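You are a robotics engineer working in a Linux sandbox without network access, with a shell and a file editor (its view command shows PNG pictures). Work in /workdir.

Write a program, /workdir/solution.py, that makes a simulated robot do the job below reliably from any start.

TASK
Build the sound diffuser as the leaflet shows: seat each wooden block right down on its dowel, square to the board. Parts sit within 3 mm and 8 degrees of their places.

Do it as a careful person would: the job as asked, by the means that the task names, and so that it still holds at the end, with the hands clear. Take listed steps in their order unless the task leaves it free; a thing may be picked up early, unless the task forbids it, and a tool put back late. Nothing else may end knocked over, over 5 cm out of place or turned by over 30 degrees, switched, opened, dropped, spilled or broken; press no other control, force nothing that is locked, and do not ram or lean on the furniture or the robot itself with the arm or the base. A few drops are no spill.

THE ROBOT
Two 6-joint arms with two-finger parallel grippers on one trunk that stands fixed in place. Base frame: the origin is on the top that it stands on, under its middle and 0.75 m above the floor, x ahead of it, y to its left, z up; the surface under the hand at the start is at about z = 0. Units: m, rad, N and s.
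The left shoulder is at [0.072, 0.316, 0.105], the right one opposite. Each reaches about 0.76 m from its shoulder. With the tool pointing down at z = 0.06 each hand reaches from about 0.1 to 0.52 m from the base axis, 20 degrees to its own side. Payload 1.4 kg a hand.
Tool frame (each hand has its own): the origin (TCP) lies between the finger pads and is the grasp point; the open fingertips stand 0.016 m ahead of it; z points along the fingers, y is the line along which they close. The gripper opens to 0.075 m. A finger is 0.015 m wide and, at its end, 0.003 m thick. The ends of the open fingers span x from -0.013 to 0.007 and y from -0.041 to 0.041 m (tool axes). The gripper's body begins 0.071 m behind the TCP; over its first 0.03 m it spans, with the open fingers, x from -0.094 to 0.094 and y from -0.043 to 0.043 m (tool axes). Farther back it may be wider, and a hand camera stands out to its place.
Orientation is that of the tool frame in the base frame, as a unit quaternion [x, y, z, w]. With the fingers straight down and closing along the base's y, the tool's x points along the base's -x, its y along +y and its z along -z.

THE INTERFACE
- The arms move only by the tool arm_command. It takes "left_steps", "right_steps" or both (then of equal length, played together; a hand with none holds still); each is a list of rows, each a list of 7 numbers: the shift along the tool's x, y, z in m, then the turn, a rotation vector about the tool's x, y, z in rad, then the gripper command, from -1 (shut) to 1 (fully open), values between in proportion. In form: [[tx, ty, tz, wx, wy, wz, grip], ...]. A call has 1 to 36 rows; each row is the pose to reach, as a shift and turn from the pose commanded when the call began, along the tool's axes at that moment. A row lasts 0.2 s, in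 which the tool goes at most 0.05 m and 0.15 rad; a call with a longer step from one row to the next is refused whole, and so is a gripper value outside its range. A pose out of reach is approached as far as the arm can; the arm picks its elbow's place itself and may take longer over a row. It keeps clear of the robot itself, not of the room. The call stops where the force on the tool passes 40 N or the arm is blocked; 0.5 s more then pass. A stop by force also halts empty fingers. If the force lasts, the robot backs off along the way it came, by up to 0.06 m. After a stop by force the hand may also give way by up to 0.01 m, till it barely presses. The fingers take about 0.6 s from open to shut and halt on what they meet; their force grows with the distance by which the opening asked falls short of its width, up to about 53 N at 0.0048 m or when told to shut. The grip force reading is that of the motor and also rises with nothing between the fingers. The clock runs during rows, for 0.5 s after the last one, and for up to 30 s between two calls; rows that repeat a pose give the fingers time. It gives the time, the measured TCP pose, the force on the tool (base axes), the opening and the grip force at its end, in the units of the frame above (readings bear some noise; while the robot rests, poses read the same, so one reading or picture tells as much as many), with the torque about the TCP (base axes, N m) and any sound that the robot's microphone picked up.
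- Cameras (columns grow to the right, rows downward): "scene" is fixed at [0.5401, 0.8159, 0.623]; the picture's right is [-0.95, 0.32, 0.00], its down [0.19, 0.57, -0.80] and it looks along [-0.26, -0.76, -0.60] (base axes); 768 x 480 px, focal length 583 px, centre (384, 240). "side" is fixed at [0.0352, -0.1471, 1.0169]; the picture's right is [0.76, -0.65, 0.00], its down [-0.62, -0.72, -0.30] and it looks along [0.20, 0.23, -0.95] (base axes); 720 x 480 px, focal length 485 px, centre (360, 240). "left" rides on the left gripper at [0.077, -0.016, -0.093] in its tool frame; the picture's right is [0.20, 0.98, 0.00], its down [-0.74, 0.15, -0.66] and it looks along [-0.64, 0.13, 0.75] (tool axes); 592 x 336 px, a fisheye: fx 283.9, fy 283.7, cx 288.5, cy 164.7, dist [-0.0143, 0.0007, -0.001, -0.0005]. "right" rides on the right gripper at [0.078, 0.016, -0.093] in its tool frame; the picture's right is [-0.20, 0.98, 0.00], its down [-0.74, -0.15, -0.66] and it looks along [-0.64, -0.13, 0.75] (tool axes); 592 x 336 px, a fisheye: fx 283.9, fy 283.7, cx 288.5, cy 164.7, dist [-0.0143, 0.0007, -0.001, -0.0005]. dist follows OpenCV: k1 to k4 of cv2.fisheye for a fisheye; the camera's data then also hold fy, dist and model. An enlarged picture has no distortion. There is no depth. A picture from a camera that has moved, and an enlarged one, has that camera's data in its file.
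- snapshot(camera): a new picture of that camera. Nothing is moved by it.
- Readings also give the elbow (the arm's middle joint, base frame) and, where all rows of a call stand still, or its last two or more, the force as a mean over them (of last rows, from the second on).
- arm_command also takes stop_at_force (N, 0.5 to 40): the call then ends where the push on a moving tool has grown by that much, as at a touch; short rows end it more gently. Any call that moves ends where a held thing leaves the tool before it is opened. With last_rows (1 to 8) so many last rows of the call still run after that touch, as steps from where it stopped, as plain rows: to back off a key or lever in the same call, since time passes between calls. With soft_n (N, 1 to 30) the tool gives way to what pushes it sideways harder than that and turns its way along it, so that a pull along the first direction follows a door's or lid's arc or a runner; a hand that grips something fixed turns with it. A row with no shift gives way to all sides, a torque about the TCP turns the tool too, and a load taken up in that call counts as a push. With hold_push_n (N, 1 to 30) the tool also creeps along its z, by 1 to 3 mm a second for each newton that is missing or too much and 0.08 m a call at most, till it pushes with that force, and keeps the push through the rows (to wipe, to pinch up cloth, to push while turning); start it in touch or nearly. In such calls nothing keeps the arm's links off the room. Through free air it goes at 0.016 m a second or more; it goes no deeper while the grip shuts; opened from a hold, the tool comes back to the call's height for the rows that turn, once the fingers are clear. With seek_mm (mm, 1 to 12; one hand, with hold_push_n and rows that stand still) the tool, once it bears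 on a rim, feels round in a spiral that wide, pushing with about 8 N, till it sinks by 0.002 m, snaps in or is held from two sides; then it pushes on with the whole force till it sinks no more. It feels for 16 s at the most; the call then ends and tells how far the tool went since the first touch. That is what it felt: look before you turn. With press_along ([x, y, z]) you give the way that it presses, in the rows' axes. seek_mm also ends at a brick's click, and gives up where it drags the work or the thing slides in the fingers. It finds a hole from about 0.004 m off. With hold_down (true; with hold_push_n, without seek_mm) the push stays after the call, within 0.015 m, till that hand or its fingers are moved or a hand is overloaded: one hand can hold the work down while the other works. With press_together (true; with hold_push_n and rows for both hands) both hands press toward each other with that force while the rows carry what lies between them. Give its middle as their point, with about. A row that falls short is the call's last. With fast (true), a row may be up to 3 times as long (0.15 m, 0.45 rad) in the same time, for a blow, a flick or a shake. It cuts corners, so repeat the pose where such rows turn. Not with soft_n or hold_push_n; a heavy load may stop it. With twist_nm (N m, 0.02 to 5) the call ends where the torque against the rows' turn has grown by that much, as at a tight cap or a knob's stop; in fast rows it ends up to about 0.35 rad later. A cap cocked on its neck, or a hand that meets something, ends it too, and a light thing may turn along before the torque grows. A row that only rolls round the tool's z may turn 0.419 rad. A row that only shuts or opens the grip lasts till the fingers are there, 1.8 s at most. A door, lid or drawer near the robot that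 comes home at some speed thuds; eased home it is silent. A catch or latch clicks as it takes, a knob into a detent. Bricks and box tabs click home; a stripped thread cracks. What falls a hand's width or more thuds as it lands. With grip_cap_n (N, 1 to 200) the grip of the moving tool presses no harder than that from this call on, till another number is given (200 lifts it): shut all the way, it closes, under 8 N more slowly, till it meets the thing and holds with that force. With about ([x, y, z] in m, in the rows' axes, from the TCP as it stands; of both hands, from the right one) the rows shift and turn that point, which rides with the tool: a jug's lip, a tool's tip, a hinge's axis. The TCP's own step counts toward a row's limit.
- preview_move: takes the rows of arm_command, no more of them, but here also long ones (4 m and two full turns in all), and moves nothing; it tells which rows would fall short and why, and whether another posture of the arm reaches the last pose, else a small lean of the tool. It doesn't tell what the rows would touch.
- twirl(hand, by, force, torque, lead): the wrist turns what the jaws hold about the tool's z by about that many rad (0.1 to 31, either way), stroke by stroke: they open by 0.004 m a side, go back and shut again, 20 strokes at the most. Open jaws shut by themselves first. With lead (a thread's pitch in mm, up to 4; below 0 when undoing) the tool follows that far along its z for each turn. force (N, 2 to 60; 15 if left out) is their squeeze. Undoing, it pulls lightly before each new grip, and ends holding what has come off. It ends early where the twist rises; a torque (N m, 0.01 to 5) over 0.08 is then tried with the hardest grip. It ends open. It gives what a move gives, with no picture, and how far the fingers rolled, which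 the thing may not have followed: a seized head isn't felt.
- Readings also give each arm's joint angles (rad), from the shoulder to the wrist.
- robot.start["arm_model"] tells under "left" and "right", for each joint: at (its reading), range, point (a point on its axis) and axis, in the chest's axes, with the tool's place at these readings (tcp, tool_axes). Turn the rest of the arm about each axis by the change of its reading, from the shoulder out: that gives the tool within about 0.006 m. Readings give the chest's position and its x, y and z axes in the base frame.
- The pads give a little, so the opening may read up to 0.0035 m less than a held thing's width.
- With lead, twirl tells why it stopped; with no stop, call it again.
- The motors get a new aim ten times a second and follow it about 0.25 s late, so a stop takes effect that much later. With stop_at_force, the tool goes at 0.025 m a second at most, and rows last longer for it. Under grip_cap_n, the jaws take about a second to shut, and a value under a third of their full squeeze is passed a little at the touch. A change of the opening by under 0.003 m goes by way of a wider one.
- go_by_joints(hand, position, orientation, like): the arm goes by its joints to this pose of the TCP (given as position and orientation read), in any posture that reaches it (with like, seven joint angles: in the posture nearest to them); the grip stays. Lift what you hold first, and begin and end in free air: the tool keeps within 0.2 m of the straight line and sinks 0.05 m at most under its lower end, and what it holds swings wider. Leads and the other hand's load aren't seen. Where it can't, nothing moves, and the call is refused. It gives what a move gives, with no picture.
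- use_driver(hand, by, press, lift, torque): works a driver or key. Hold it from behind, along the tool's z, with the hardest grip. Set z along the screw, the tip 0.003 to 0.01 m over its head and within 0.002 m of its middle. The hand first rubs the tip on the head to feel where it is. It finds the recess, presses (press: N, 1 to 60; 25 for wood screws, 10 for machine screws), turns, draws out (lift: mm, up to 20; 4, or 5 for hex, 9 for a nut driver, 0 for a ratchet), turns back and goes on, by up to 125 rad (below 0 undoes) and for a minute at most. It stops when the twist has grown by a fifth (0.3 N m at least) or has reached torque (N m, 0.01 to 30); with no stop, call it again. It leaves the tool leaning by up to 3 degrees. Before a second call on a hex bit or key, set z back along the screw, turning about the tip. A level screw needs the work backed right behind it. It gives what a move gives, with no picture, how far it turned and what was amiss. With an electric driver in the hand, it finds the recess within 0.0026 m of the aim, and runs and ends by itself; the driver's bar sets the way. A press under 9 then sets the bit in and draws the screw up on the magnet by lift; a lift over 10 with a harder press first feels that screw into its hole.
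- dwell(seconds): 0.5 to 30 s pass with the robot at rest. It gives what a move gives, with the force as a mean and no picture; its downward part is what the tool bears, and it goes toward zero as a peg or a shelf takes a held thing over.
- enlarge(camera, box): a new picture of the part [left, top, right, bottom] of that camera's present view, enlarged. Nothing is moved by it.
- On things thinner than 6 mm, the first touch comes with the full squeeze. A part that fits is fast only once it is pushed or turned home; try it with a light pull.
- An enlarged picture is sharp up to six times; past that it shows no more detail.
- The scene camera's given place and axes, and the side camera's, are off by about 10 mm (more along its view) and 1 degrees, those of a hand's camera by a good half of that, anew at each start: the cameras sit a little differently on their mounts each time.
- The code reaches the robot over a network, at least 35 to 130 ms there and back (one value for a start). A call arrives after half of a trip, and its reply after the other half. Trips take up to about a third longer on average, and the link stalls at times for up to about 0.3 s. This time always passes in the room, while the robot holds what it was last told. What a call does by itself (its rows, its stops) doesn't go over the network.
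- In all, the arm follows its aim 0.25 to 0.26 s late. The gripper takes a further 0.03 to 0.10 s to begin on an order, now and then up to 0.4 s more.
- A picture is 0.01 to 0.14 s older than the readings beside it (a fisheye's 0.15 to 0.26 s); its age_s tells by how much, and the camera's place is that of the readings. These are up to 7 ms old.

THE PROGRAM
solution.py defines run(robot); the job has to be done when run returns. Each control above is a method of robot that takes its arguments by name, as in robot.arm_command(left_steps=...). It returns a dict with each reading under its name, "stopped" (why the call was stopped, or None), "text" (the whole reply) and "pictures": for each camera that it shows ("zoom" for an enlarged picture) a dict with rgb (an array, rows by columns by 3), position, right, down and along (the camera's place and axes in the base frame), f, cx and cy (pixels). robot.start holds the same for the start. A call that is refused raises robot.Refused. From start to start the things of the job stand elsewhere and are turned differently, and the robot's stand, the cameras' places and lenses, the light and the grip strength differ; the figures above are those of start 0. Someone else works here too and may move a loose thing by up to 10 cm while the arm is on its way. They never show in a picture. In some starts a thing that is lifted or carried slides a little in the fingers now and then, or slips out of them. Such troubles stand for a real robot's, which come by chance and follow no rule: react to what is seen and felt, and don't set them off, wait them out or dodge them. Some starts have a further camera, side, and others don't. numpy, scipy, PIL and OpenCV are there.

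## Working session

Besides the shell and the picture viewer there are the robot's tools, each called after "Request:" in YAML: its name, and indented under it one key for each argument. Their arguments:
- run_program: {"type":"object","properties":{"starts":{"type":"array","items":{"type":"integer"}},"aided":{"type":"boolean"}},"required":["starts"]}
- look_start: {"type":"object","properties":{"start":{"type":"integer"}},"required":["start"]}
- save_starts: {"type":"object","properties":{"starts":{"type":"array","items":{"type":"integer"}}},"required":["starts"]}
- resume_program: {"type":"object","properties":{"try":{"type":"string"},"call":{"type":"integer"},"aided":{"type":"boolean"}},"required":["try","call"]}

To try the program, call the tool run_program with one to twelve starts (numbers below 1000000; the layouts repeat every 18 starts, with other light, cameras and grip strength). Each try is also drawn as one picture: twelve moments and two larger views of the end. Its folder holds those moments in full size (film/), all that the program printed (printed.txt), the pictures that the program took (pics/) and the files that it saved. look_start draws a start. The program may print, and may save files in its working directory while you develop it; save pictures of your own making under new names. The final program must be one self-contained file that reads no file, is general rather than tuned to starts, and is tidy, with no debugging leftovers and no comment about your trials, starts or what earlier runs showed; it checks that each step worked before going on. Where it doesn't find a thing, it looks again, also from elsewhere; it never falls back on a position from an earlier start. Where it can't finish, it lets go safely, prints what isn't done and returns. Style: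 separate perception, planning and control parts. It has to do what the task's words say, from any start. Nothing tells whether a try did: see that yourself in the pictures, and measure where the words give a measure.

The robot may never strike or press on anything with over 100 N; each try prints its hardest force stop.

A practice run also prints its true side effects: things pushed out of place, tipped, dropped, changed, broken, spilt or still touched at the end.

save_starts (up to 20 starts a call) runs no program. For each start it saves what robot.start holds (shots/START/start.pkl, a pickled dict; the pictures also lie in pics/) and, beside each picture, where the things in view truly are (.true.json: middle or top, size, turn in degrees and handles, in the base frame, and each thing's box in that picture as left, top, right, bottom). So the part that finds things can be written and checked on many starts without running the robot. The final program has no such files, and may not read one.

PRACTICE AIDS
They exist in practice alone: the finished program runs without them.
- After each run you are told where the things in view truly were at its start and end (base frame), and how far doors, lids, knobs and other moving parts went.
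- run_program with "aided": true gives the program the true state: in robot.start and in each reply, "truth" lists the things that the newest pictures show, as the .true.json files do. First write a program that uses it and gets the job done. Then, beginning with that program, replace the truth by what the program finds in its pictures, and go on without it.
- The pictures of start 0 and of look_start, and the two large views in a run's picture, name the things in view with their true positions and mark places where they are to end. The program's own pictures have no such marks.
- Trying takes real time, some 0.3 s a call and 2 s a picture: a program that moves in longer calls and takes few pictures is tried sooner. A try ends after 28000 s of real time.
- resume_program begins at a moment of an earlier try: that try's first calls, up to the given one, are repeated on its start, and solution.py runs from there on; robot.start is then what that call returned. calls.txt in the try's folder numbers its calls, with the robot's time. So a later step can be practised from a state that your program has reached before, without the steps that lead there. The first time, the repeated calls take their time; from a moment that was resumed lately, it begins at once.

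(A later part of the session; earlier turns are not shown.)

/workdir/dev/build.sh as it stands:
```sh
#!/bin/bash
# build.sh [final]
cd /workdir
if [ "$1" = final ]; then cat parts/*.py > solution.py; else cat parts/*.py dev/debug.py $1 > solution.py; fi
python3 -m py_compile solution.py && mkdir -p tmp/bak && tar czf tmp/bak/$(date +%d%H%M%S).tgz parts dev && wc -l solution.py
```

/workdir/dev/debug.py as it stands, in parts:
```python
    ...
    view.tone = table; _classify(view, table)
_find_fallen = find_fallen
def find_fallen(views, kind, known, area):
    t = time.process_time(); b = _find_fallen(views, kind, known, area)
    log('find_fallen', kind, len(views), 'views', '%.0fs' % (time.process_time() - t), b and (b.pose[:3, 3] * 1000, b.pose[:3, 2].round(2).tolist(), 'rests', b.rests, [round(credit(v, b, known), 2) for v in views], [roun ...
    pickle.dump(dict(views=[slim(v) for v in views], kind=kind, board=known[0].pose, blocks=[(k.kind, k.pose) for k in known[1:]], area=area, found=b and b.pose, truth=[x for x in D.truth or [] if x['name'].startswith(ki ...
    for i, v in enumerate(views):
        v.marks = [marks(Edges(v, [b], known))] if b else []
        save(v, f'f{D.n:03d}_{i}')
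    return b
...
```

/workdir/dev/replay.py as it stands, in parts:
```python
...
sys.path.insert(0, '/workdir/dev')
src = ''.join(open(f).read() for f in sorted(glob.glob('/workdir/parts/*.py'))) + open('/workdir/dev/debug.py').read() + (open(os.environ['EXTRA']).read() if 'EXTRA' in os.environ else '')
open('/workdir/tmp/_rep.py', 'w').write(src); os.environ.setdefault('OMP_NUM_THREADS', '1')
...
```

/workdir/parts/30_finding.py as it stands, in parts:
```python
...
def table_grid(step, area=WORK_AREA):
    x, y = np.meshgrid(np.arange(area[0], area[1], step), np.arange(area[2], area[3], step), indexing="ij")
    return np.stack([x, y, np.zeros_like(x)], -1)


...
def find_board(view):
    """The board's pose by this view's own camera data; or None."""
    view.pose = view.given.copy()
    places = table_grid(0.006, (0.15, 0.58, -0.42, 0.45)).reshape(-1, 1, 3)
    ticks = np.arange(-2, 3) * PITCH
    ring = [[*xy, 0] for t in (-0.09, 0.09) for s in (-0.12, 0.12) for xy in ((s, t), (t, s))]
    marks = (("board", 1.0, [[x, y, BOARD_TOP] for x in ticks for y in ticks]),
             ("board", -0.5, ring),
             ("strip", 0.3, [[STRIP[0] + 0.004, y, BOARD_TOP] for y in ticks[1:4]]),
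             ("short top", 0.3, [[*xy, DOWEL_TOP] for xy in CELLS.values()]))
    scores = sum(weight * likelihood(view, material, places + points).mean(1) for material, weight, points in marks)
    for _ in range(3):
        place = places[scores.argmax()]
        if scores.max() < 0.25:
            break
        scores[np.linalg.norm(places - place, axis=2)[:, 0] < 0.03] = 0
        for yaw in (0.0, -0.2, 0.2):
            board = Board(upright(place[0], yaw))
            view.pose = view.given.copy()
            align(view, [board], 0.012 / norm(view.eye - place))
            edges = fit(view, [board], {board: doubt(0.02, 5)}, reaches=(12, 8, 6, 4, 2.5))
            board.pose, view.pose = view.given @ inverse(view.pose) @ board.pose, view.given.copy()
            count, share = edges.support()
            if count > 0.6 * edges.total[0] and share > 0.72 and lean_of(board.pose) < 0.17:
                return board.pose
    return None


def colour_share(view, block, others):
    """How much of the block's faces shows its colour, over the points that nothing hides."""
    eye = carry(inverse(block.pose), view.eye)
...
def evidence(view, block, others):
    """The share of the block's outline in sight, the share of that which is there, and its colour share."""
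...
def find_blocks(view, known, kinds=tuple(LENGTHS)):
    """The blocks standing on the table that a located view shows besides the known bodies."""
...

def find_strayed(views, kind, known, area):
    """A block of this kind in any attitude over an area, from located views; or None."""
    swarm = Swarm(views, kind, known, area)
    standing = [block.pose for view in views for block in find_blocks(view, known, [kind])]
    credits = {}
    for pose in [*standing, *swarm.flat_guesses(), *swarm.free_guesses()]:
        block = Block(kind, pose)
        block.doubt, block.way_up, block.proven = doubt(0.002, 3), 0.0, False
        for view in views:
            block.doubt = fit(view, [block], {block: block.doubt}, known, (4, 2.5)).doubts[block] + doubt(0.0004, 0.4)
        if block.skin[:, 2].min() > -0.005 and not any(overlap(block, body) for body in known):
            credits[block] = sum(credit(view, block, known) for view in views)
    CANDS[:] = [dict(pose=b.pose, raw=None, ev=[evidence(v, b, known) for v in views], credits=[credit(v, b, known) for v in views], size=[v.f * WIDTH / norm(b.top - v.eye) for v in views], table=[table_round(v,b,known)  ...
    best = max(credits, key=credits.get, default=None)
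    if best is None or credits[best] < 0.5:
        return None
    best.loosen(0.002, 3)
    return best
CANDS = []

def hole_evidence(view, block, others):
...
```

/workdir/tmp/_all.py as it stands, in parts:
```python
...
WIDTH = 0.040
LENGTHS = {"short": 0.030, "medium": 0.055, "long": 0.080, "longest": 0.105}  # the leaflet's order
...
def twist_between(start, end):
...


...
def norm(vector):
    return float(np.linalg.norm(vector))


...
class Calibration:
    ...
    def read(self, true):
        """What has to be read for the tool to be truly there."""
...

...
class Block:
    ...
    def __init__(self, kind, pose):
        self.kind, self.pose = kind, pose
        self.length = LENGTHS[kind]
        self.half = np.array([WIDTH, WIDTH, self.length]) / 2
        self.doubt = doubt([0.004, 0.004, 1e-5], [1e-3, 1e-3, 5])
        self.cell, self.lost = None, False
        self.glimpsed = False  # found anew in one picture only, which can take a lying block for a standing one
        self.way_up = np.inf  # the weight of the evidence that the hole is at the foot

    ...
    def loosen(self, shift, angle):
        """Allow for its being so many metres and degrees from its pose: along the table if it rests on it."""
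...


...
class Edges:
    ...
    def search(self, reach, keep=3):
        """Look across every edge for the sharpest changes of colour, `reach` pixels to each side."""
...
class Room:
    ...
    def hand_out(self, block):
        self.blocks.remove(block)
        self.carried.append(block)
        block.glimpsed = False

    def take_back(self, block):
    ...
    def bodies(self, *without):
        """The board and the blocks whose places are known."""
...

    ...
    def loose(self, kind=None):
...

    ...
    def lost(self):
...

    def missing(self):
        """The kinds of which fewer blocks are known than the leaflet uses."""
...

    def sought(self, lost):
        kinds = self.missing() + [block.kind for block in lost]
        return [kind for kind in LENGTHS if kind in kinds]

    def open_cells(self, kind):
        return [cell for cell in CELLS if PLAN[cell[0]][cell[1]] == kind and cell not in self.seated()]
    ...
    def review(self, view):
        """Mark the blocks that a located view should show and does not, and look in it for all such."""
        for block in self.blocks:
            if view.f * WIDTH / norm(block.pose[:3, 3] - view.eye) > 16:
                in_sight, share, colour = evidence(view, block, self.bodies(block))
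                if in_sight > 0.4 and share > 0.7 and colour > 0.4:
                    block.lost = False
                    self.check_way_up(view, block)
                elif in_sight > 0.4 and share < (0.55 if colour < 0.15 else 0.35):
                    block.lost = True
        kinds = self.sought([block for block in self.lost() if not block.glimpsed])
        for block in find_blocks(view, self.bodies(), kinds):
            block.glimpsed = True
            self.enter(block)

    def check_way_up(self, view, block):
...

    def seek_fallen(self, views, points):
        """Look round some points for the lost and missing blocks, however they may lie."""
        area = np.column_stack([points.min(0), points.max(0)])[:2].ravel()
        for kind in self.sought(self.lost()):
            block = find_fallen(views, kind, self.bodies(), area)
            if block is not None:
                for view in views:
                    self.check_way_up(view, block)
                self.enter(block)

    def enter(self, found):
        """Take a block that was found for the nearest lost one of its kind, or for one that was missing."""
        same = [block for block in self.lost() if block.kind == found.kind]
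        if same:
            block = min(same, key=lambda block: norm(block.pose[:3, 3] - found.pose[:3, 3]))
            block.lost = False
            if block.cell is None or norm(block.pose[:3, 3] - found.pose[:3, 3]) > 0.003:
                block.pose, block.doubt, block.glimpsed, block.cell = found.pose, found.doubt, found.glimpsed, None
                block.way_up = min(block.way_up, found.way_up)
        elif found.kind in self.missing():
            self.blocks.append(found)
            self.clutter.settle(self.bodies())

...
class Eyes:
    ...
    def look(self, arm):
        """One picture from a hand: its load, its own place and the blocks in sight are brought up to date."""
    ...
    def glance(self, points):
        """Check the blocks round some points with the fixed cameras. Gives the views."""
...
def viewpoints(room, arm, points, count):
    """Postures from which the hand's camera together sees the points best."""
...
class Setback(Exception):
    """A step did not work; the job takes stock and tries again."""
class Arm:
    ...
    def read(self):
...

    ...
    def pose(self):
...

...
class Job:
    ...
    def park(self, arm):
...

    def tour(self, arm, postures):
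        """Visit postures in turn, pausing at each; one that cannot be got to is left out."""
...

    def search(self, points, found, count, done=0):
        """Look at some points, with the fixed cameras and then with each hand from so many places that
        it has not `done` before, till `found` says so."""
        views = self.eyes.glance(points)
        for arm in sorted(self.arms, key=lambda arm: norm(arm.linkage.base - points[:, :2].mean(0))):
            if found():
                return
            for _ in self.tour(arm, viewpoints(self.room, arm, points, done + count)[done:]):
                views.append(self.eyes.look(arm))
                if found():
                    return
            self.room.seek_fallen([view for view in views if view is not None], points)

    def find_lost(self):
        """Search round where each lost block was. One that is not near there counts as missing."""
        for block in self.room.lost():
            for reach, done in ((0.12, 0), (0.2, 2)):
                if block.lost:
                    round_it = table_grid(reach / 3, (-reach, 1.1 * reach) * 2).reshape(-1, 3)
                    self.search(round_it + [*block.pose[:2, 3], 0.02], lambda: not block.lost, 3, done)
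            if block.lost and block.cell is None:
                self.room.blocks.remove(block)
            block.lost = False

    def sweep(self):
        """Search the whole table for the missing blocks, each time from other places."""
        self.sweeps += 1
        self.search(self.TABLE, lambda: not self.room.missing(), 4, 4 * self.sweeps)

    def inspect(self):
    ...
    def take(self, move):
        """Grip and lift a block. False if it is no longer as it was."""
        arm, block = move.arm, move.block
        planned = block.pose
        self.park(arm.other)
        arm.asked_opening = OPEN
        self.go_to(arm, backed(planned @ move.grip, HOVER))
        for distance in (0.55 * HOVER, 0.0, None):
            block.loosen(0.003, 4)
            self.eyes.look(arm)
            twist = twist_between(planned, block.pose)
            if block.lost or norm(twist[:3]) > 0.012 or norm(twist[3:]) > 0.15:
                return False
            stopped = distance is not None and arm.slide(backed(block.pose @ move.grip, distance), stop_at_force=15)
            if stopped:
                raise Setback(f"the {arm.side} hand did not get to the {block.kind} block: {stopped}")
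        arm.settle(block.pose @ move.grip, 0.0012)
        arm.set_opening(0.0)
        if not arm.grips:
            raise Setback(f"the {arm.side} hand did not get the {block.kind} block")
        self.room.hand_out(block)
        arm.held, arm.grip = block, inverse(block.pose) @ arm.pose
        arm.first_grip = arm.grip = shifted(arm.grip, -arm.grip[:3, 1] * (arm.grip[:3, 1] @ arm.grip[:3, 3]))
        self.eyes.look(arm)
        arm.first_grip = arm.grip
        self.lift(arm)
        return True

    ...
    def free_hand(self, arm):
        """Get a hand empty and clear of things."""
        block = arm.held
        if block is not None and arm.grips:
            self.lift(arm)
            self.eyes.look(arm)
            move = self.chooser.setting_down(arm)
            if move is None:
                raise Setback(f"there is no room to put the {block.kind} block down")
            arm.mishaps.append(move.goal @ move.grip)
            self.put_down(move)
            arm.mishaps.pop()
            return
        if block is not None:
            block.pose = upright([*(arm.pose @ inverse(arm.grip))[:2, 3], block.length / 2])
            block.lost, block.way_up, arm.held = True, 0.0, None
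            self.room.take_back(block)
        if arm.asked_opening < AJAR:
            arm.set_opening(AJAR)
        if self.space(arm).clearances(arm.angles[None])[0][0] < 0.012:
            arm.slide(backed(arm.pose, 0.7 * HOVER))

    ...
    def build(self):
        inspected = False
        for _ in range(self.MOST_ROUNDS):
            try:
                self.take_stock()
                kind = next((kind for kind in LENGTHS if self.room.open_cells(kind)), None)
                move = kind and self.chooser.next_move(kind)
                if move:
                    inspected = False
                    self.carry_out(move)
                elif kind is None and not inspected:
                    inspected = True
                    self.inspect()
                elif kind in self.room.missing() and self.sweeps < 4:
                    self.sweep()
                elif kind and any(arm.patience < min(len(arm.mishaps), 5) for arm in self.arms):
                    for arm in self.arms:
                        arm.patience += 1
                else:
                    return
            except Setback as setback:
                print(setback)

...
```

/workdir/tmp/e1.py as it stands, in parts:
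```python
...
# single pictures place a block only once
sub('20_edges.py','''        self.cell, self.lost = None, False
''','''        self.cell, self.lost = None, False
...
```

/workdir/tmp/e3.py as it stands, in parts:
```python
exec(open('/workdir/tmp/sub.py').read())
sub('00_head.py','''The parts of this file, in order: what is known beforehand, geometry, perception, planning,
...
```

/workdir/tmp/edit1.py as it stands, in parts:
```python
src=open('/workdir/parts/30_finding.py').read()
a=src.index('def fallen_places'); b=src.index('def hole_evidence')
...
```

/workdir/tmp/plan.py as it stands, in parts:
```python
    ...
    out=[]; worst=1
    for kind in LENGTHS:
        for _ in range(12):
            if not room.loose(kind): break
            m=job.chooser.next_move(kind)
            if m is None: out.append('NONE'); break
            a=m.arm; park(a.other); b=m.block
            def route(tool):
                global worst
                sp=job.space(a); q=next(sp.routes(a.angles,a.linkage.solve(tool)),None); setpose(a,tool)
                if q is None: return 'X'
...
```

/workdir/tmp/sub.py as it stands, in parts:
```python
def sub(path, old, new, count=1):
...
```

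```bash
cat /tmp/bash_jobs.1000/6023cceb19a5/stdout /tmp/bash_jobs.1000/6023cceb19a5/stderr | sed 's/ tab/ t/g; s/ col/ k/g'
```

```text
013/23/213 medium [90] + c0.73 w2.1 s0.65 k0.82 t0.57   11s
013/23/239 medium [90] + c1.14 w2.6 s0.75 k0.79 t0.69   12s
013/23/386 long [26] + c1.29 w2.8 s0.79 k0.87 t0.98   14s
013/23/475 long [90] + c1.62 w3.2 s0.81 k0.88 t0.84 | near c0.64 w3.0 s0.51 k0.91 t0.78  15s
013/24/143 short [0] + c1.90 w3.8 s0.90 k0.64 t0.56   14s
013/24/309 long [39, 12] + c1.83 w2.9 s0.93 k0.98 t0.49   15s
013/24/352 long [12] + c2.52 w3.8 s0.96 k0.98 t0.72 | near c0.83 w3.7 s0.52 k0.97 t0.65  16s
013/24/389 long [90] + c1.81 w2.8 s0.95 k0.95 t0.85 | near c0.68 w2.2 s0.61 k0.83 t0.81  13s
013/24/437 long [102] + c2.50 w3.7 s0.98 k0.98 t0.84 | near c1.53 w3.7 s0.72 k0.97 t0.84  17s
013/24/630 longest [97] + c2.74 w4.1 s0.97 k0.82 t0.53   17s
013/30/099 short [0] + c0.86 w3.0 s0.64 k0.78 t0.30   11s
013/30/396 long [36] + c1.78 w3.2 s0.85 k0.98 t0.68   13s
013/30/520 long [37] + c1.70 w3.6 s0.80 k0.89 t1.00   16s
013/30/629 longest [0] + c1.17 w2.4 s0.93 k0.53 t0.79   10s
013/30/725 longest [90] + c0.43 w1.7 s0.91 k0.27 t0.46   5s
013/30/738 longest [90] + c0.90 w2.9 s0.81 k0.52 t0.63   10s
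013/30/755 longest [90] + c1.09 w2.5 s0.92 k0.46 t0.70 | near c0.71 w2.6 s0.73 k0.50 t0.64  8s
013/32/160 short [0] + c1.68 w2.8 s0.91 k0.87 t0.31 | near c1.00 w2.7 s0.73 k0.89 t0.33  15s
013/32/308 long [90] + c1.02 w1.5 s0.98 k0.96 t0.71   9s
013/32/729 longest [90] + c2.33 w3.7 s0.93 k0.92 t0.49 | near c0.50 w3.7 s0.43 k0.89 t0.46  16s
014/30/190 medium [90] + c2.40 w3.9 s0.91 k0.91 t0.74 | near c0.65 w4.1 s0.46 k0.83 t0.60  10s
014/30/296 medium [90] + c0.74 w1.3 s0.89 k0.93 t0.60   5s
014/30/309 medium [90] + c0.22 w2.4 s0.39 k0.84 t0.60   6s
014/30/323 medium [90] + c2.15 w3.3 s0.96 k0.94 t0.66 | near c0.40 w3.2 s0.43 k0.88 t0.65  9s
014/30/464 long [90] + c1.85 w3.6 s0.81 k0.93 t0.74 | near c0.48 w3.7 s0.43 k0.91 t0.73  14s
014/30/723 long [90] + c1.96 w3.0 s0.96 k0.98 t0.77 | near c0.47 w3.0 s0.46 k0.69 t0.80  12s
014/30/897 longest [90] + c2.18 w3.9 s0.86 k0.85 t0.83 | near c1.08 w3.8 s0.58 k0.78 t0.72  13s
014/30/910 longest [90] + c2.87 w5.0 s0.88 k0.83 t0.82 | near c1.52 w4.8 s0.62 k0.80 t0.78  21s
014/30/1067 longest [90] + NONE | near c0.52 w2.5 s0.62 k0.60 t0.64 WRONG 7s
014/30/1079 longest [90] + c2.02 w4.2 s0.99 k0.46 t0.34   11s
014/30/1095 longest [90] + c2.23 w3.3 s0.98 k0.86 t0.85 | near c1.23 w3.3 s0.70 k0.81 t0.83  12s
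014/31/186 longest [0] + c0.80 w2.6 s0.61 k0.81 t0.67   10s
014/31/218 short [90] + c1.02 w2.6 s0.84 k0.56 t0.60   11s
014/31/447 longest [0] + c0.07 w2.2 s0.35 k0.71 t0.83   11s
014/31/619 long [90] + c2.37 w4.7 s0.80 k0.95 t0.44   17s
014/31/879 long [90] + c0.81 w2.2 s0.66 k0.84 t0.87 | near c0.31 w2.3 s0.43 k0.67 t0.85  14s
014/31/1038 longest [0, 90] + c0.88 w2.9 s0.65 k0.72 t0.50 | near c0.43 w1.9 s0.64 k0.67 t0.69  8s
014/31/1051 longest [90] + c1.67 w3.9 s0.77 k0.67 t0.55   17s
014/32/223 medium [90] + c1.09 w1.6 s1.00 k0.95 t0.91 | near c0.51 w1.5 s0.65 k0.93 t0.91  5s
014/32/621 medium [90] + c1.97 w2.9 s0.98 k0.97 t0.89 | near c1.07 w3.0 s0.66 k0.98 t0.87  8s
014/32/748 long [90] + c2.14 w3.1 s0.99 k0.96 t0.65 | near c1.02 w3.0 s0.64 k0.97 t0.65  11s
014/32/955 long [97] + c1.86 w2.8 s0.96 k0.98 t0.87 | near c0.99 w2.5 s0.69 k0.86 t0.89  13s
014/34/237 medium [90] + c1.35 w2.0 s0.97 k0.95 t0.32 | near c0.54 w2.0 s0.57 k0.97 t0.43  5s
014/34/416 long [90] + c1.75 w2.5 s1.00 k0.97 t0.50 | near c0.87 w2.4 s0.67 k0.85 t0.47  9s
014/34/442 long [90] + c1.38 w3.0 s0.75 k0.92 t0.46 | near c0.48 w3.0 s0.46 k0.82 t0.51  9s
014/34/546 longest [90] + c1.24 w3.1 s0.82 k0.50 t0.80   8s
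014/36/192 short [90] + NONE | FAR c0.88 w4.0 s0.54 k0.70 t0.56 WRONG 16s
014/36/211 short [90] + NONE | FAR c0.47 w2.7 s0.47 k0.71 t0.44  13s
014/36/282 long [90] + c2.53 w3.7 s0.99 k0.99 t0.73 | near c1.20 w3.4 s0.65 k0.85 t0.72  10s
014/36/452 long [] + NONE | FAR c0.35 w0.9 s0.69 k0.82 t0.96  10s
014/36/480 medium [90] + c1.64 w2.6 s0.93 k0.97 t0.73 | near c0.60 w2.5 s0.55 k0.95 t0.84  10s
014/36/561 medium [90] + c2.53 w3.8 s0.97 k0.94 t0.72 | near c0.73 w3.8 s0.49 k0.88 t0.65  10s
014/36/729 long [93] + c2.10 w3.2 s0.95 k0.98 t0.81 | near c0.44 w3.3 s0.43 k0.94 t0.69  14s
014/36/877 longest [37] + c1.12 w2.3 s0.80 k0.81 t0.40 | near c0.47 w2.7 s0.47 k0.78 t0.23  10s
014/37/135 short [90] + c1.65 w3.9 s0.93 k0.51 t0.91   14s
014/37/313 medium [90] + NONE | FAR c0.54 w2.3 s0.59 k0.82 t0.07 WRONG 11s
014/37/334 medium [90] + c1.47 w2.2 s0.98 k0.80 t0.44   10s
014/37/442 long [90] + c1.40 w2.3 s0.90 k0.96 t0.48 | near c0.65 w2.4 s0.57 k0.93 t0.47  14s
014/37/627 longest [90] + c2.73 w4.2 s0.97 k0.74 t0.72 | near c0.72 w4.2 s0.55 k0.59 t0.73  10s
014/37/781 long [90] + c2.02 w3.0 s0.99 k0.94 t0.91   11s
016/50/429 longest [90] + c2.20 w3.3 s0.98 k0.80 t0.87 | near c1.05 w3.3 s0.64 k0.70 t0.84  10s
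016/50/531 longest [90] + c1.30 w3.2 s1.00 k0.34 t0.59   9s
022/38/141 short [0] + c1.74 w2.9 s0.92 k0.66 t0.86 | near c1.14 w2.8 s0.70 k0.95 t0.83  16s
022/45/092 longest [0] + c2.45 w3.7 s0.96 k0.75 t0.96   12s
022/45/141 short [90] + c1.96 w4.1 s0.91 k0.63 t0.56   13s
022/45/342 long [90] + c2.44 w3.6 s0.98 k0.96 t0.54 | near c1.32 w3.7 s0.65 k0.81 t0.53  13s
022/45/459 long [97] + c2.16 w3.2 s0.98 k0.98 t0.49 | near c0.36 w3.3 s0.41 k0.81 t0.45  15s
022/45/563 longest [20] + c1.23 w3.8 s0.94 k0.32 t0.67   15s
022/45/674 longest [0] + c0.93 w2.8 s0.97 k0.26 t0.19   9s
022/46/208 medium [90] + c2.63 w3.9 s0.97 k0.95 t0.73 | near c0.38 w4.0 s0.39 k0.87 t0.61  10s
022/46/358 long [90] + c2.76 w4.0 s0.99 k0.97 t0.51 | near c1.41 w4.0 s0.65 k0.95 t0.51  12s
022/46/471 long [90, 0] + c1.69 w2.4 s1.00 k0.96 t0.26 | FAR c0.35 w2.4 s0.44 k0.88 t0.17  10s
022/46/594 longest [90] + c1.62 w2.9 s0.87 k0.86 t0.59 | near c0.43 w3.0 s0.44 k0.74 t0.66  13s
022/48/198 medium [90] + c1.68 w2.4 s0.99 k0.97 t0.85 | near c0.74 w2.3 s0.62 k0.98 t0.82  8s
022/48/343 long [90] + c1.37 w2.0 s0.98 k0.98 t0.94 | near c0.59 w2.1 s0.59 k0.75 t0.77  8s
022/53/138 short [90] + c1.56 w3.2 s0.88 k0.51 t0.35 | near c0.88 w3.7 s0.59 k0.59 t0.32  21s
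022/53/171 short [90] + c1.19 w2.1 s0.87 k0.77 t0.21   22s
022/53/200 short [90] + c1.19 w2.1 s0.87 k0.68 t0.23 | FAR c0.31 w1.1 s0.58 k0.88 t0.60  22s
022/53/229 short [90] + c1.01 w2.2 s0.88 k0.58 t0.23   22s
022/53/258 short [90] + c1.24 w2.2 s0.86 k0.78 t0.30 | FAR c0.36 w1.2 s0.61 k0.88 t0.63  20s
022/68/148 short [90] + c1.56 w3.1 s0.86 k0.66 t0.32   15s
022/68/161 short [90] + c3.41 w5.8 s0.92 k0.65 t0.55   24s
022/68/359 long [90] + c1.37 w2.1 s0.94 k0.97 t0.50 | near c0.46 w2.3 s0.51 k0.71 t0.38  13s
022/68/483 long [90] + c2.55 w3.8 s0.97 k0.96 t0.48 | near c0.62 w4.0 s0.46 k0.92 t0.46  17s
022/68/592 long [90] + c1.89 w2.7 s1.00 k0.96 t0.55   8s
022/68/656 longest [0] + c0.58 w0.8 s0.99 k0.90 t0.96   6s
022/68/692 longest [0] + c2.15 w4.7 s0.95 k0.57 t0.52   10s
```

```bash
cd /workdir; cat tmp/sub.py; cat > tmp/edit2.py <<'E'
exec(open('/workdir/tmp/sub.py').read())
import re
p='/workdir/parts/30_finding.py'; s=open(p).read()
s=re.sub(r'    CANDS\[:\] = .*\n','',s).replace('CANDS = []\n','\n')
open(p,'w').write(s)
sub('30_finding','''        return None
    best.loosen(0.002, 3)
    return best
''','''        return None
    best.loosen(0.002, 3)
    in_sight, shares, _ = np.transpose([evidence(view, best, known) for view in views])
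    return best if shares @ in_sight > 0.62 * in_sight.sum() else None
''')
sub('20_edges','''        self.glimpsed = False  # found anew in one picture only, which can take a lying block for a standing one
''','''        self.proven = True  # not so from when it has strayed till a hand has gripped it again
        self.searches = 0  # how often it was searched for in that time
''')
sub('35_room','''        block.glimpsed = False
''','''        block.proven, block.searches = True, 0
''')
sub('35_room','''    def sought(self, lost):
        kinds = self.missing() + [block.kind for block in lost]
        return [kind for kind in LENGTHS if kind in kinds]

''','''    def in_doubt(self, kind):
        return kind in self.missing() or not all(block.proven for block in self.loose(kind))

''')
sub('35_room','''        """Mark the blocks that a located view should show and does not, and look in it for all such."""
        for block in self.blocks:
            if view.f * WIDTH / norm(block.pose[:3, 3] - view.eye) > 16:
''','''        """Mark the blocks that a located view should show and does not, and see if one was only moved aside."""
        for block in self.blocks:
            if view.f * WIDTH / norm(block.pose[:3, 3] - view.eye) > 16 and (block.proven or not block.lost):
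''')
sub('35_room','''        kinds = self.sought([block for block in self.lost() if not block.glimpsed])
        for block in find_blocks(view, self.bodies(), kinds):
            block.glimpsed = True
            self.enter(block)
''','''        for block in self.lost():
            if block.proven and block.stands:
                for found in find_blocks(view, self.bodies(), [block.kind]):
                    if block.lost and norm(found.pose[:3, 3] - block.pose[:3, 3]) < 0.12:
                        block.pose, block.doubt, block.lost, block.proven = found.pose, found.doubt, False, False
''')
sub('35_room','''    def seek_fallen(self, views, points):''','''    def seek(self, views, points):''')
sub('35_room','''        for kind in self.sought(self.lost()):
            block = find_fallen(views, kind, self.bodies(), area)
            if block is not None:
                for view in views:
                    self.check_way_up(view, block)
                self.enter(block)
''','''        for kind in LENGTHS:
            while kind in self.missing() + [block.kind for block in self.lost()]:
                block = find_strayed(views, kind, self.bodies(), area)
                if block is None:
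                    break
                for view in views:
                    self.check_way_up(view, block)
                self.enter(block)
''')
sub('35_room','''                block.pose, block.doubt, block.glimpsed, block.cell = found.pose, found.doubt, found.glimpsed, None
                block.way_up = min(block.way_up, found.way_up)
        elif found.kind in self.missing():
''','''                block.pose, block.doubt, block.way_up = found.pose, found.doubt, found.way_up
                block.cell, block.proven = None, False
        else:
''')
sub('60_job','''        """Look at some points, with the fixed cameras and then with each hand from so many places that
        it has not `done` before, till `found` says so."""
        views = self.eyes.glance(points)
        for arm in sorted(self.arms, key=lambda arm: norm(arm.linkage.base - points[:, :2].mean(0))):
            if found():
                return
            for _ in self.tour(arm, viewpoints(self.room, arm, points, done + count)[done:]):
                views.append(self.eyes.look(arm))
                if found():
                    return
            self.room.seek_fallen([view for view in views if view is not None], points)
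''','''        """Look at some points, with the fixed cameras and with each hand from so many places that
        it has not `done` before, till `found` says so."""
        self.eyes.glance(points)
        views = []
        for arm in sorted(self.arms, key=lambda arm: norm(arm.linkage.base - points[:, :2].mean(0))):
            if found():
                return
            views.append(self.eyes.look(arm))
            for _ in self.tour(arm, viewpoints(self.room, arm, points, done + count)[done:]):
                views.append(self.eyes.look(arm))
                if found():
                    return
            self.park(arm)
            self.room.seek([view for view in views if view is not None] + self.eyes.glance(points), points)
''')
sub('60_job','''            for reach, done in ((0.12, 0), (0.2, 2)):
                if block.lost:
                    round_it = table_grid(reach / 3, (-reach, 1.1 * reach) * 2).reshape(-1, 3)
                    self.search(round_it + [*block.pose[:2, 3], 0.02], lambda: not block.lost, 3, done)
''','''            for reach in 0.12, 0.2:
                if block.lost and block.searches < 4:
                    round_it = table_grid(reach / 3, (-reach, 1.1 * reach) * 2).reshape(-1, 3)
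                    block.searches += 1
                    self.search(round_it + [*block.pose[:2, 3], 0.02], lambda: not block.lost, 3, block.searches)
''')
sub('60_job','''    def search(self, points, found, count, done=0):
        """Look at some points, with the fixed cameras and with each hand from so many places that
        it has not `done` before, till `found` says so."""''','''    def search(self, points, found, count, attempt):
        """Look at some points, with the fixed cameras and with each hand from so many places, which differ
        from one attempt to the next, till `found` says so."""''')
sub('60_job','''viewpoints(self.room, arm, points, done + count)[done:]):
                views''','''viewpoints(self.room, arm, points, attempt * count)[-count:]):
                views''')
sub('60_job','''        """Search the whole table for the missing blocks, each time from other places."""
        self.sweeps += 1
        self.search(self.TABLE, lambda: not self.room.missing(), 4, 4 * self.sweeps)
''','''        """Search the whole table for the missing blocks, and for those that may have been mistaken."""
        self.sweeps += 1
        self.room.blocks = [block for block in self.room.blocks if block.proven]
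        self.search(self.TABLE, lambda: not self.room.missing(), 4, self.sweeps)
''')
sub('60_job','''            block.lost, block.way_up, arm.held = True, 0.0, None
''','''            block.lost, block.proven, arm.held = True, False, None
''')
sub('60_job','''                elif kind in self.room.missing() and self.sweeps < 4:
''','''                elif kind and self.room.in_doubt(kind) and self.sweeps < 5:
''')
d=open('/workdir/dev/debug.py').read().replace('find_fallen','find_strayed'); open('/workdir/dev/debug.py','w').write(d)
E
python3 tmp/edit2.py; grep -n "glimpsed\|sought\|way_up" parts/*.py
```

```text
def sub(path, old, new, count=1):
    path='/workdir/parts/'+path if '/' not in path else path
    s=open(path).read()
    assert s.count(old)>=1, (path, old)
    if count==1: assert s.count(old)==1, (path, old, s.count(old))
    open(path,'w').write(s.replace(old,new))
parts/20_edges.py:128:        self.glimpsed = False  # found anew in one picture only, which can take a lying block for a standing one
parts/20_edges.py:129:        self.way_up = np.inf  # the weight of the evidence that the hole is at the foot
parts/30_finding.py:316:        block.doubt, block.way_up, block.proven = doubt(0.002, 3), 0.0, False
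parts/35_room.py:64:        block.glimpsed = False
parts/35_room.py:92:    def sought(self, lost):
parts/35_room.py:138:                    self.check_way_up(view, block)
parts/35_room.py:141:        kinds = self.sought([block for block in self.lost() if not block.glimpsed])
parts/35_room.py:143:            block.glimpsed = True
parts/35_room.py:146:    def check_way_up(self, view, block):
parts/35_room.py:147:        if np.isfinite(block.way_up):
parts/35_room.py:148:            block.way_up += hole_evidence(view, block, self.bodies(block))
parts/35_room.py:149:        if block.way_up < 0:
parts/35_room.py:150:            block.pose, block.way_up = block.pose @ frame(turn([np.pi, 0, 0])), -block.way_up
parts/35_room.py:155:        for kind in self.sought(self.lost()):
parts/35_room.py:159:                    self.check_way_up(view, block)
parts/35_room.py:169:                block.pose, block.doubt, block.glimpsed, block.cell = found.pose, found.doubt, found.glimpsed, None
parts/35_room.py:170:                block.way_up = min(block.way_up, found.way_up)
parts/60_job.py:254:            block.lost, block.way_up, arm.held = True, 0.0, NoneTraceback (most recent call last):
  File "/workdir/tmp/edit2.py", line 6, in <module>
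    sub('30_finding','''        return None
    ~~~^^^^^^^^^^^^^^^^^^^^^^^^^^^^^^^^^^^^
        best.loosen(0.002, 3)
        ^^^^^^^^^^^^^^^^^^^^^
    ...<4 lines>...
        return best if shares @ in_sight > 0.62 * in_sight.sum() else None
        ^^^^^^^^^^^^^^^^^^^^^^^^^^^^^^^^^^^^^^^^^^^^^^^^^^^^^^^^^^^^^^^^^^
    ''')
    ^^^^
  File "<string>", line 3, in sub
FileNotFoundError: [Errno 2] No such file or directory: '/workdir/parts/30_finding'
```

```bash
cd /workdir; sed -i "s|path='/workdir/parts/'+path if '/' not in path else path|path='/workdir/parts/'+path.replace('.py','')+'.py' if '/' not in path else path|" tmp/sub.py
sed -i "s/^s=re.sub.*$/pass/" tmp/edit2.py; python3 tmp/edit2.py; cat > tmp/edit3.py <<'E'
exec(open('/workdir/tmp/sub.py').read())
sub('60_job','''        """Search the whole table for the missing blocks, and for those that may have been mistaken."""
        self.sweeps += 1
        self.room.blocks = [block for block in self.room.blocks if block.proven]
''','''        """Search the whole table for the missing blocks."""
        self.sweeps += 1
''')
sub('60_job','''self.sweeps < 5:
''','''self.sweeps < 5:
                    self.room.forget_unproven(kind)
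''')
sub('35_room','''        return kind in self.missing() or not all(block.proven for block in self.loose(kind))
''','''        return kind in self.missing() or not all(block.proven for block in self.loose(kind))

    def forget_unproven(self, kind):
        self.blocks = [block for block in self.blocks if block.proven or block.kind != kind]
''')
sub('60_job','''            twist = twist_between(planned, block.pose)
            if block.lost or norm(twist[:3]) > 0.012 or norm(twist[3:]) > 0.15:
''','''            if block.lost:
                raise Setback(f"the {block.kind} block is not where it was")
            twist = twist_between(planned, block.pose)
            if norm(twist[:3]) > 0.012 or norm(twist[3:]) > 0.15:
''')
E
python3 tmp/edit3.py; grep -n "glimpsed\|sought\|CANDS" parts/*.py; sed -n 305,330p parts/30_finding.py; sed -n 130,180p parts/35_room.py; dev/build.sh tmp/both.py
```

```text
            yield self.breed(frame(rotations, middles), self.FREE, 2400)
            votes[near] = 0


def find_strayed(views, kind, known, area):
    """A block of this kind in any attitude over an area, from located views; or None."""
    swarm = Swarm(views, kind, known, area)
    standing = [block.pose for view in views for block in find_blocks(view, known, [kind])]
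    credits = {}
    for pose in [*standing, *swarm.flat_guesses(), *swarm.free_guesses()]:
        block = Block(kind, pose)
        block.doubt, block.way_up, block.proven = doubt(0.002, 3), 0.0, False
        for view in views:
            block.doubt = fit(view, [block], {block: block.doubt}, known, (4, 2.5)).doubts[block] + doubt(0.0004, 0.4)
        if block.skin[:, 2].min() > -0.005 and not any(overlap(block, body) for body in known):
            credits[block] = sum(credit(view, block, known) for view in views)
    best = max(credits, key=credits.get, default=None)
    if best is None or credits[best] < 0.5:
        return None
    best.loosen(0.002, 3)
    in_sight, shares, _ = np.transpose([evidence(view, best, known) for view in views])
    return best if shares @ in_sight > 0.62 * in_sight.sum() else None


def hole_evidence(view, block, others):
    """How strongly a view says that the hole is at the block's foot (above zero) or at its top (below)."""
                block.doubt = np.diag(np.minimum(np.diag(block.doubt), np.diag(edges.doubts[block] + self.SUREST)))
        return edges.doubts[view]

    def review(self, view):
        """Mark the blocks that a located view should show and does not, and see if one was only moved aside."""
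        for block in self.blocks:
            if view.f * WIDTH / norm(block.pose[:3, 3] - view.eye) > 16 and (block.proven or not block.lost):
                in_sight, share, colour = evidence(view, block, self.bodies(block))
                if in_sight > 0.4 and share > 0.7 and colour > 0.4:
                    block.lost = False
                    self.check_way_up(view, block)
                elif in_sight > 0.4 and share < (0.55 if colour < 0.15 else 0.35):
                    block.lost = True
        for block in self.lost():
            if block.proven and block.stands:
                for found in find_blocks(view, self.bodies(), [block.kind]):
                    if block.lost and norm(found.pose[:3, 3] - block.pose[:3, 3]) < 0.12:
                        block.pose, block.doubt, block.lost, block.proven = found.pose, found.doubt, False, False

    def check_way_up(self, view, block):
        if np.isfinite(block.way_up):
            block.way_up += hole_evidence(view, block, self.bodies(block))
        if block.way_up < 0:
            block.pose, block.way_up = block.pose @ frame(turn([np.pi, 0, 0])), -block.way_up

    def seek(self, views, points):
        """Look round some points for the lost and missing blocks, however they may lie."""
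        area = np.column_stack([points.min(0), points.max(0)])[:2].ravel()
        for kind in LENGTHS:
            while kind in self.missing() + [block.kind for block in self.lost()]:
                block = find_strayed(views, kind, self.bodies(), area)
                if block is None:
                    break
                for view in views:
                    self.check_way_up(view, block)
                self.enter(block)

    def enter(self, found):
        """Take a block that was found for the nearest lost one of its kind, or for one that was missing."""
        same = [block for block in self.lost() if block.kind == found.kind]
        if same:
            block = min(same, key=lambda block: norm(block.pose[:3, 3] - found.pose[:3, 3]))
            block.lost = False
            if block.cell is None or norm(block.pose[:3, 3] - found.pose[:3, 3]) > 0.003:
                block.pose, block.doubt, block.way_up = found.pose, found.doubt, found.way_up
                block.cell, block.proven = None, False
        else:
            self.blocks.append(found)
            self.clutter.settle(self.bodies())

    def collect(self, views):
2453 solution.py
```

```bash
cd /workdir; cat > tmp/edit4.py <<'E'
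exec(open('/workdir/tmp/sub.py').read())
sub('35_room','''        same = [block for block in self.lost() if block.kind == found.kind]
        if same:
            block = min(same, key=lambda block: norm(block.pose[:3, 3] - found.pose[:3, 3]))
            block.lost = False
            if block.cell is None or norm(block.pose[:3, 3] - found.pose[:3, 3]) > 0.003:
''','''        gaps = {block: norm(block.pose[:3, 3] - found.pose[:3, 3]) for block in self.lost() if block.kind == found.kind}
        if gaps:
            block = min(gaps, key=lambda block: (block.cell is not None and gaps[block] > 0.003, gaps[block]))
            block.lost = False
            if block.cell is None or gaps[block] > 0.003:
''')
E
python3 tmp/edit4.py; dev/build.sh tmp/both.py; rm -rf runs/00* runs/01[0-2]*/rec.pkl 2>/dev/null; du -sh runs
```

```text
2453 solution.py
6.4G	runs
```

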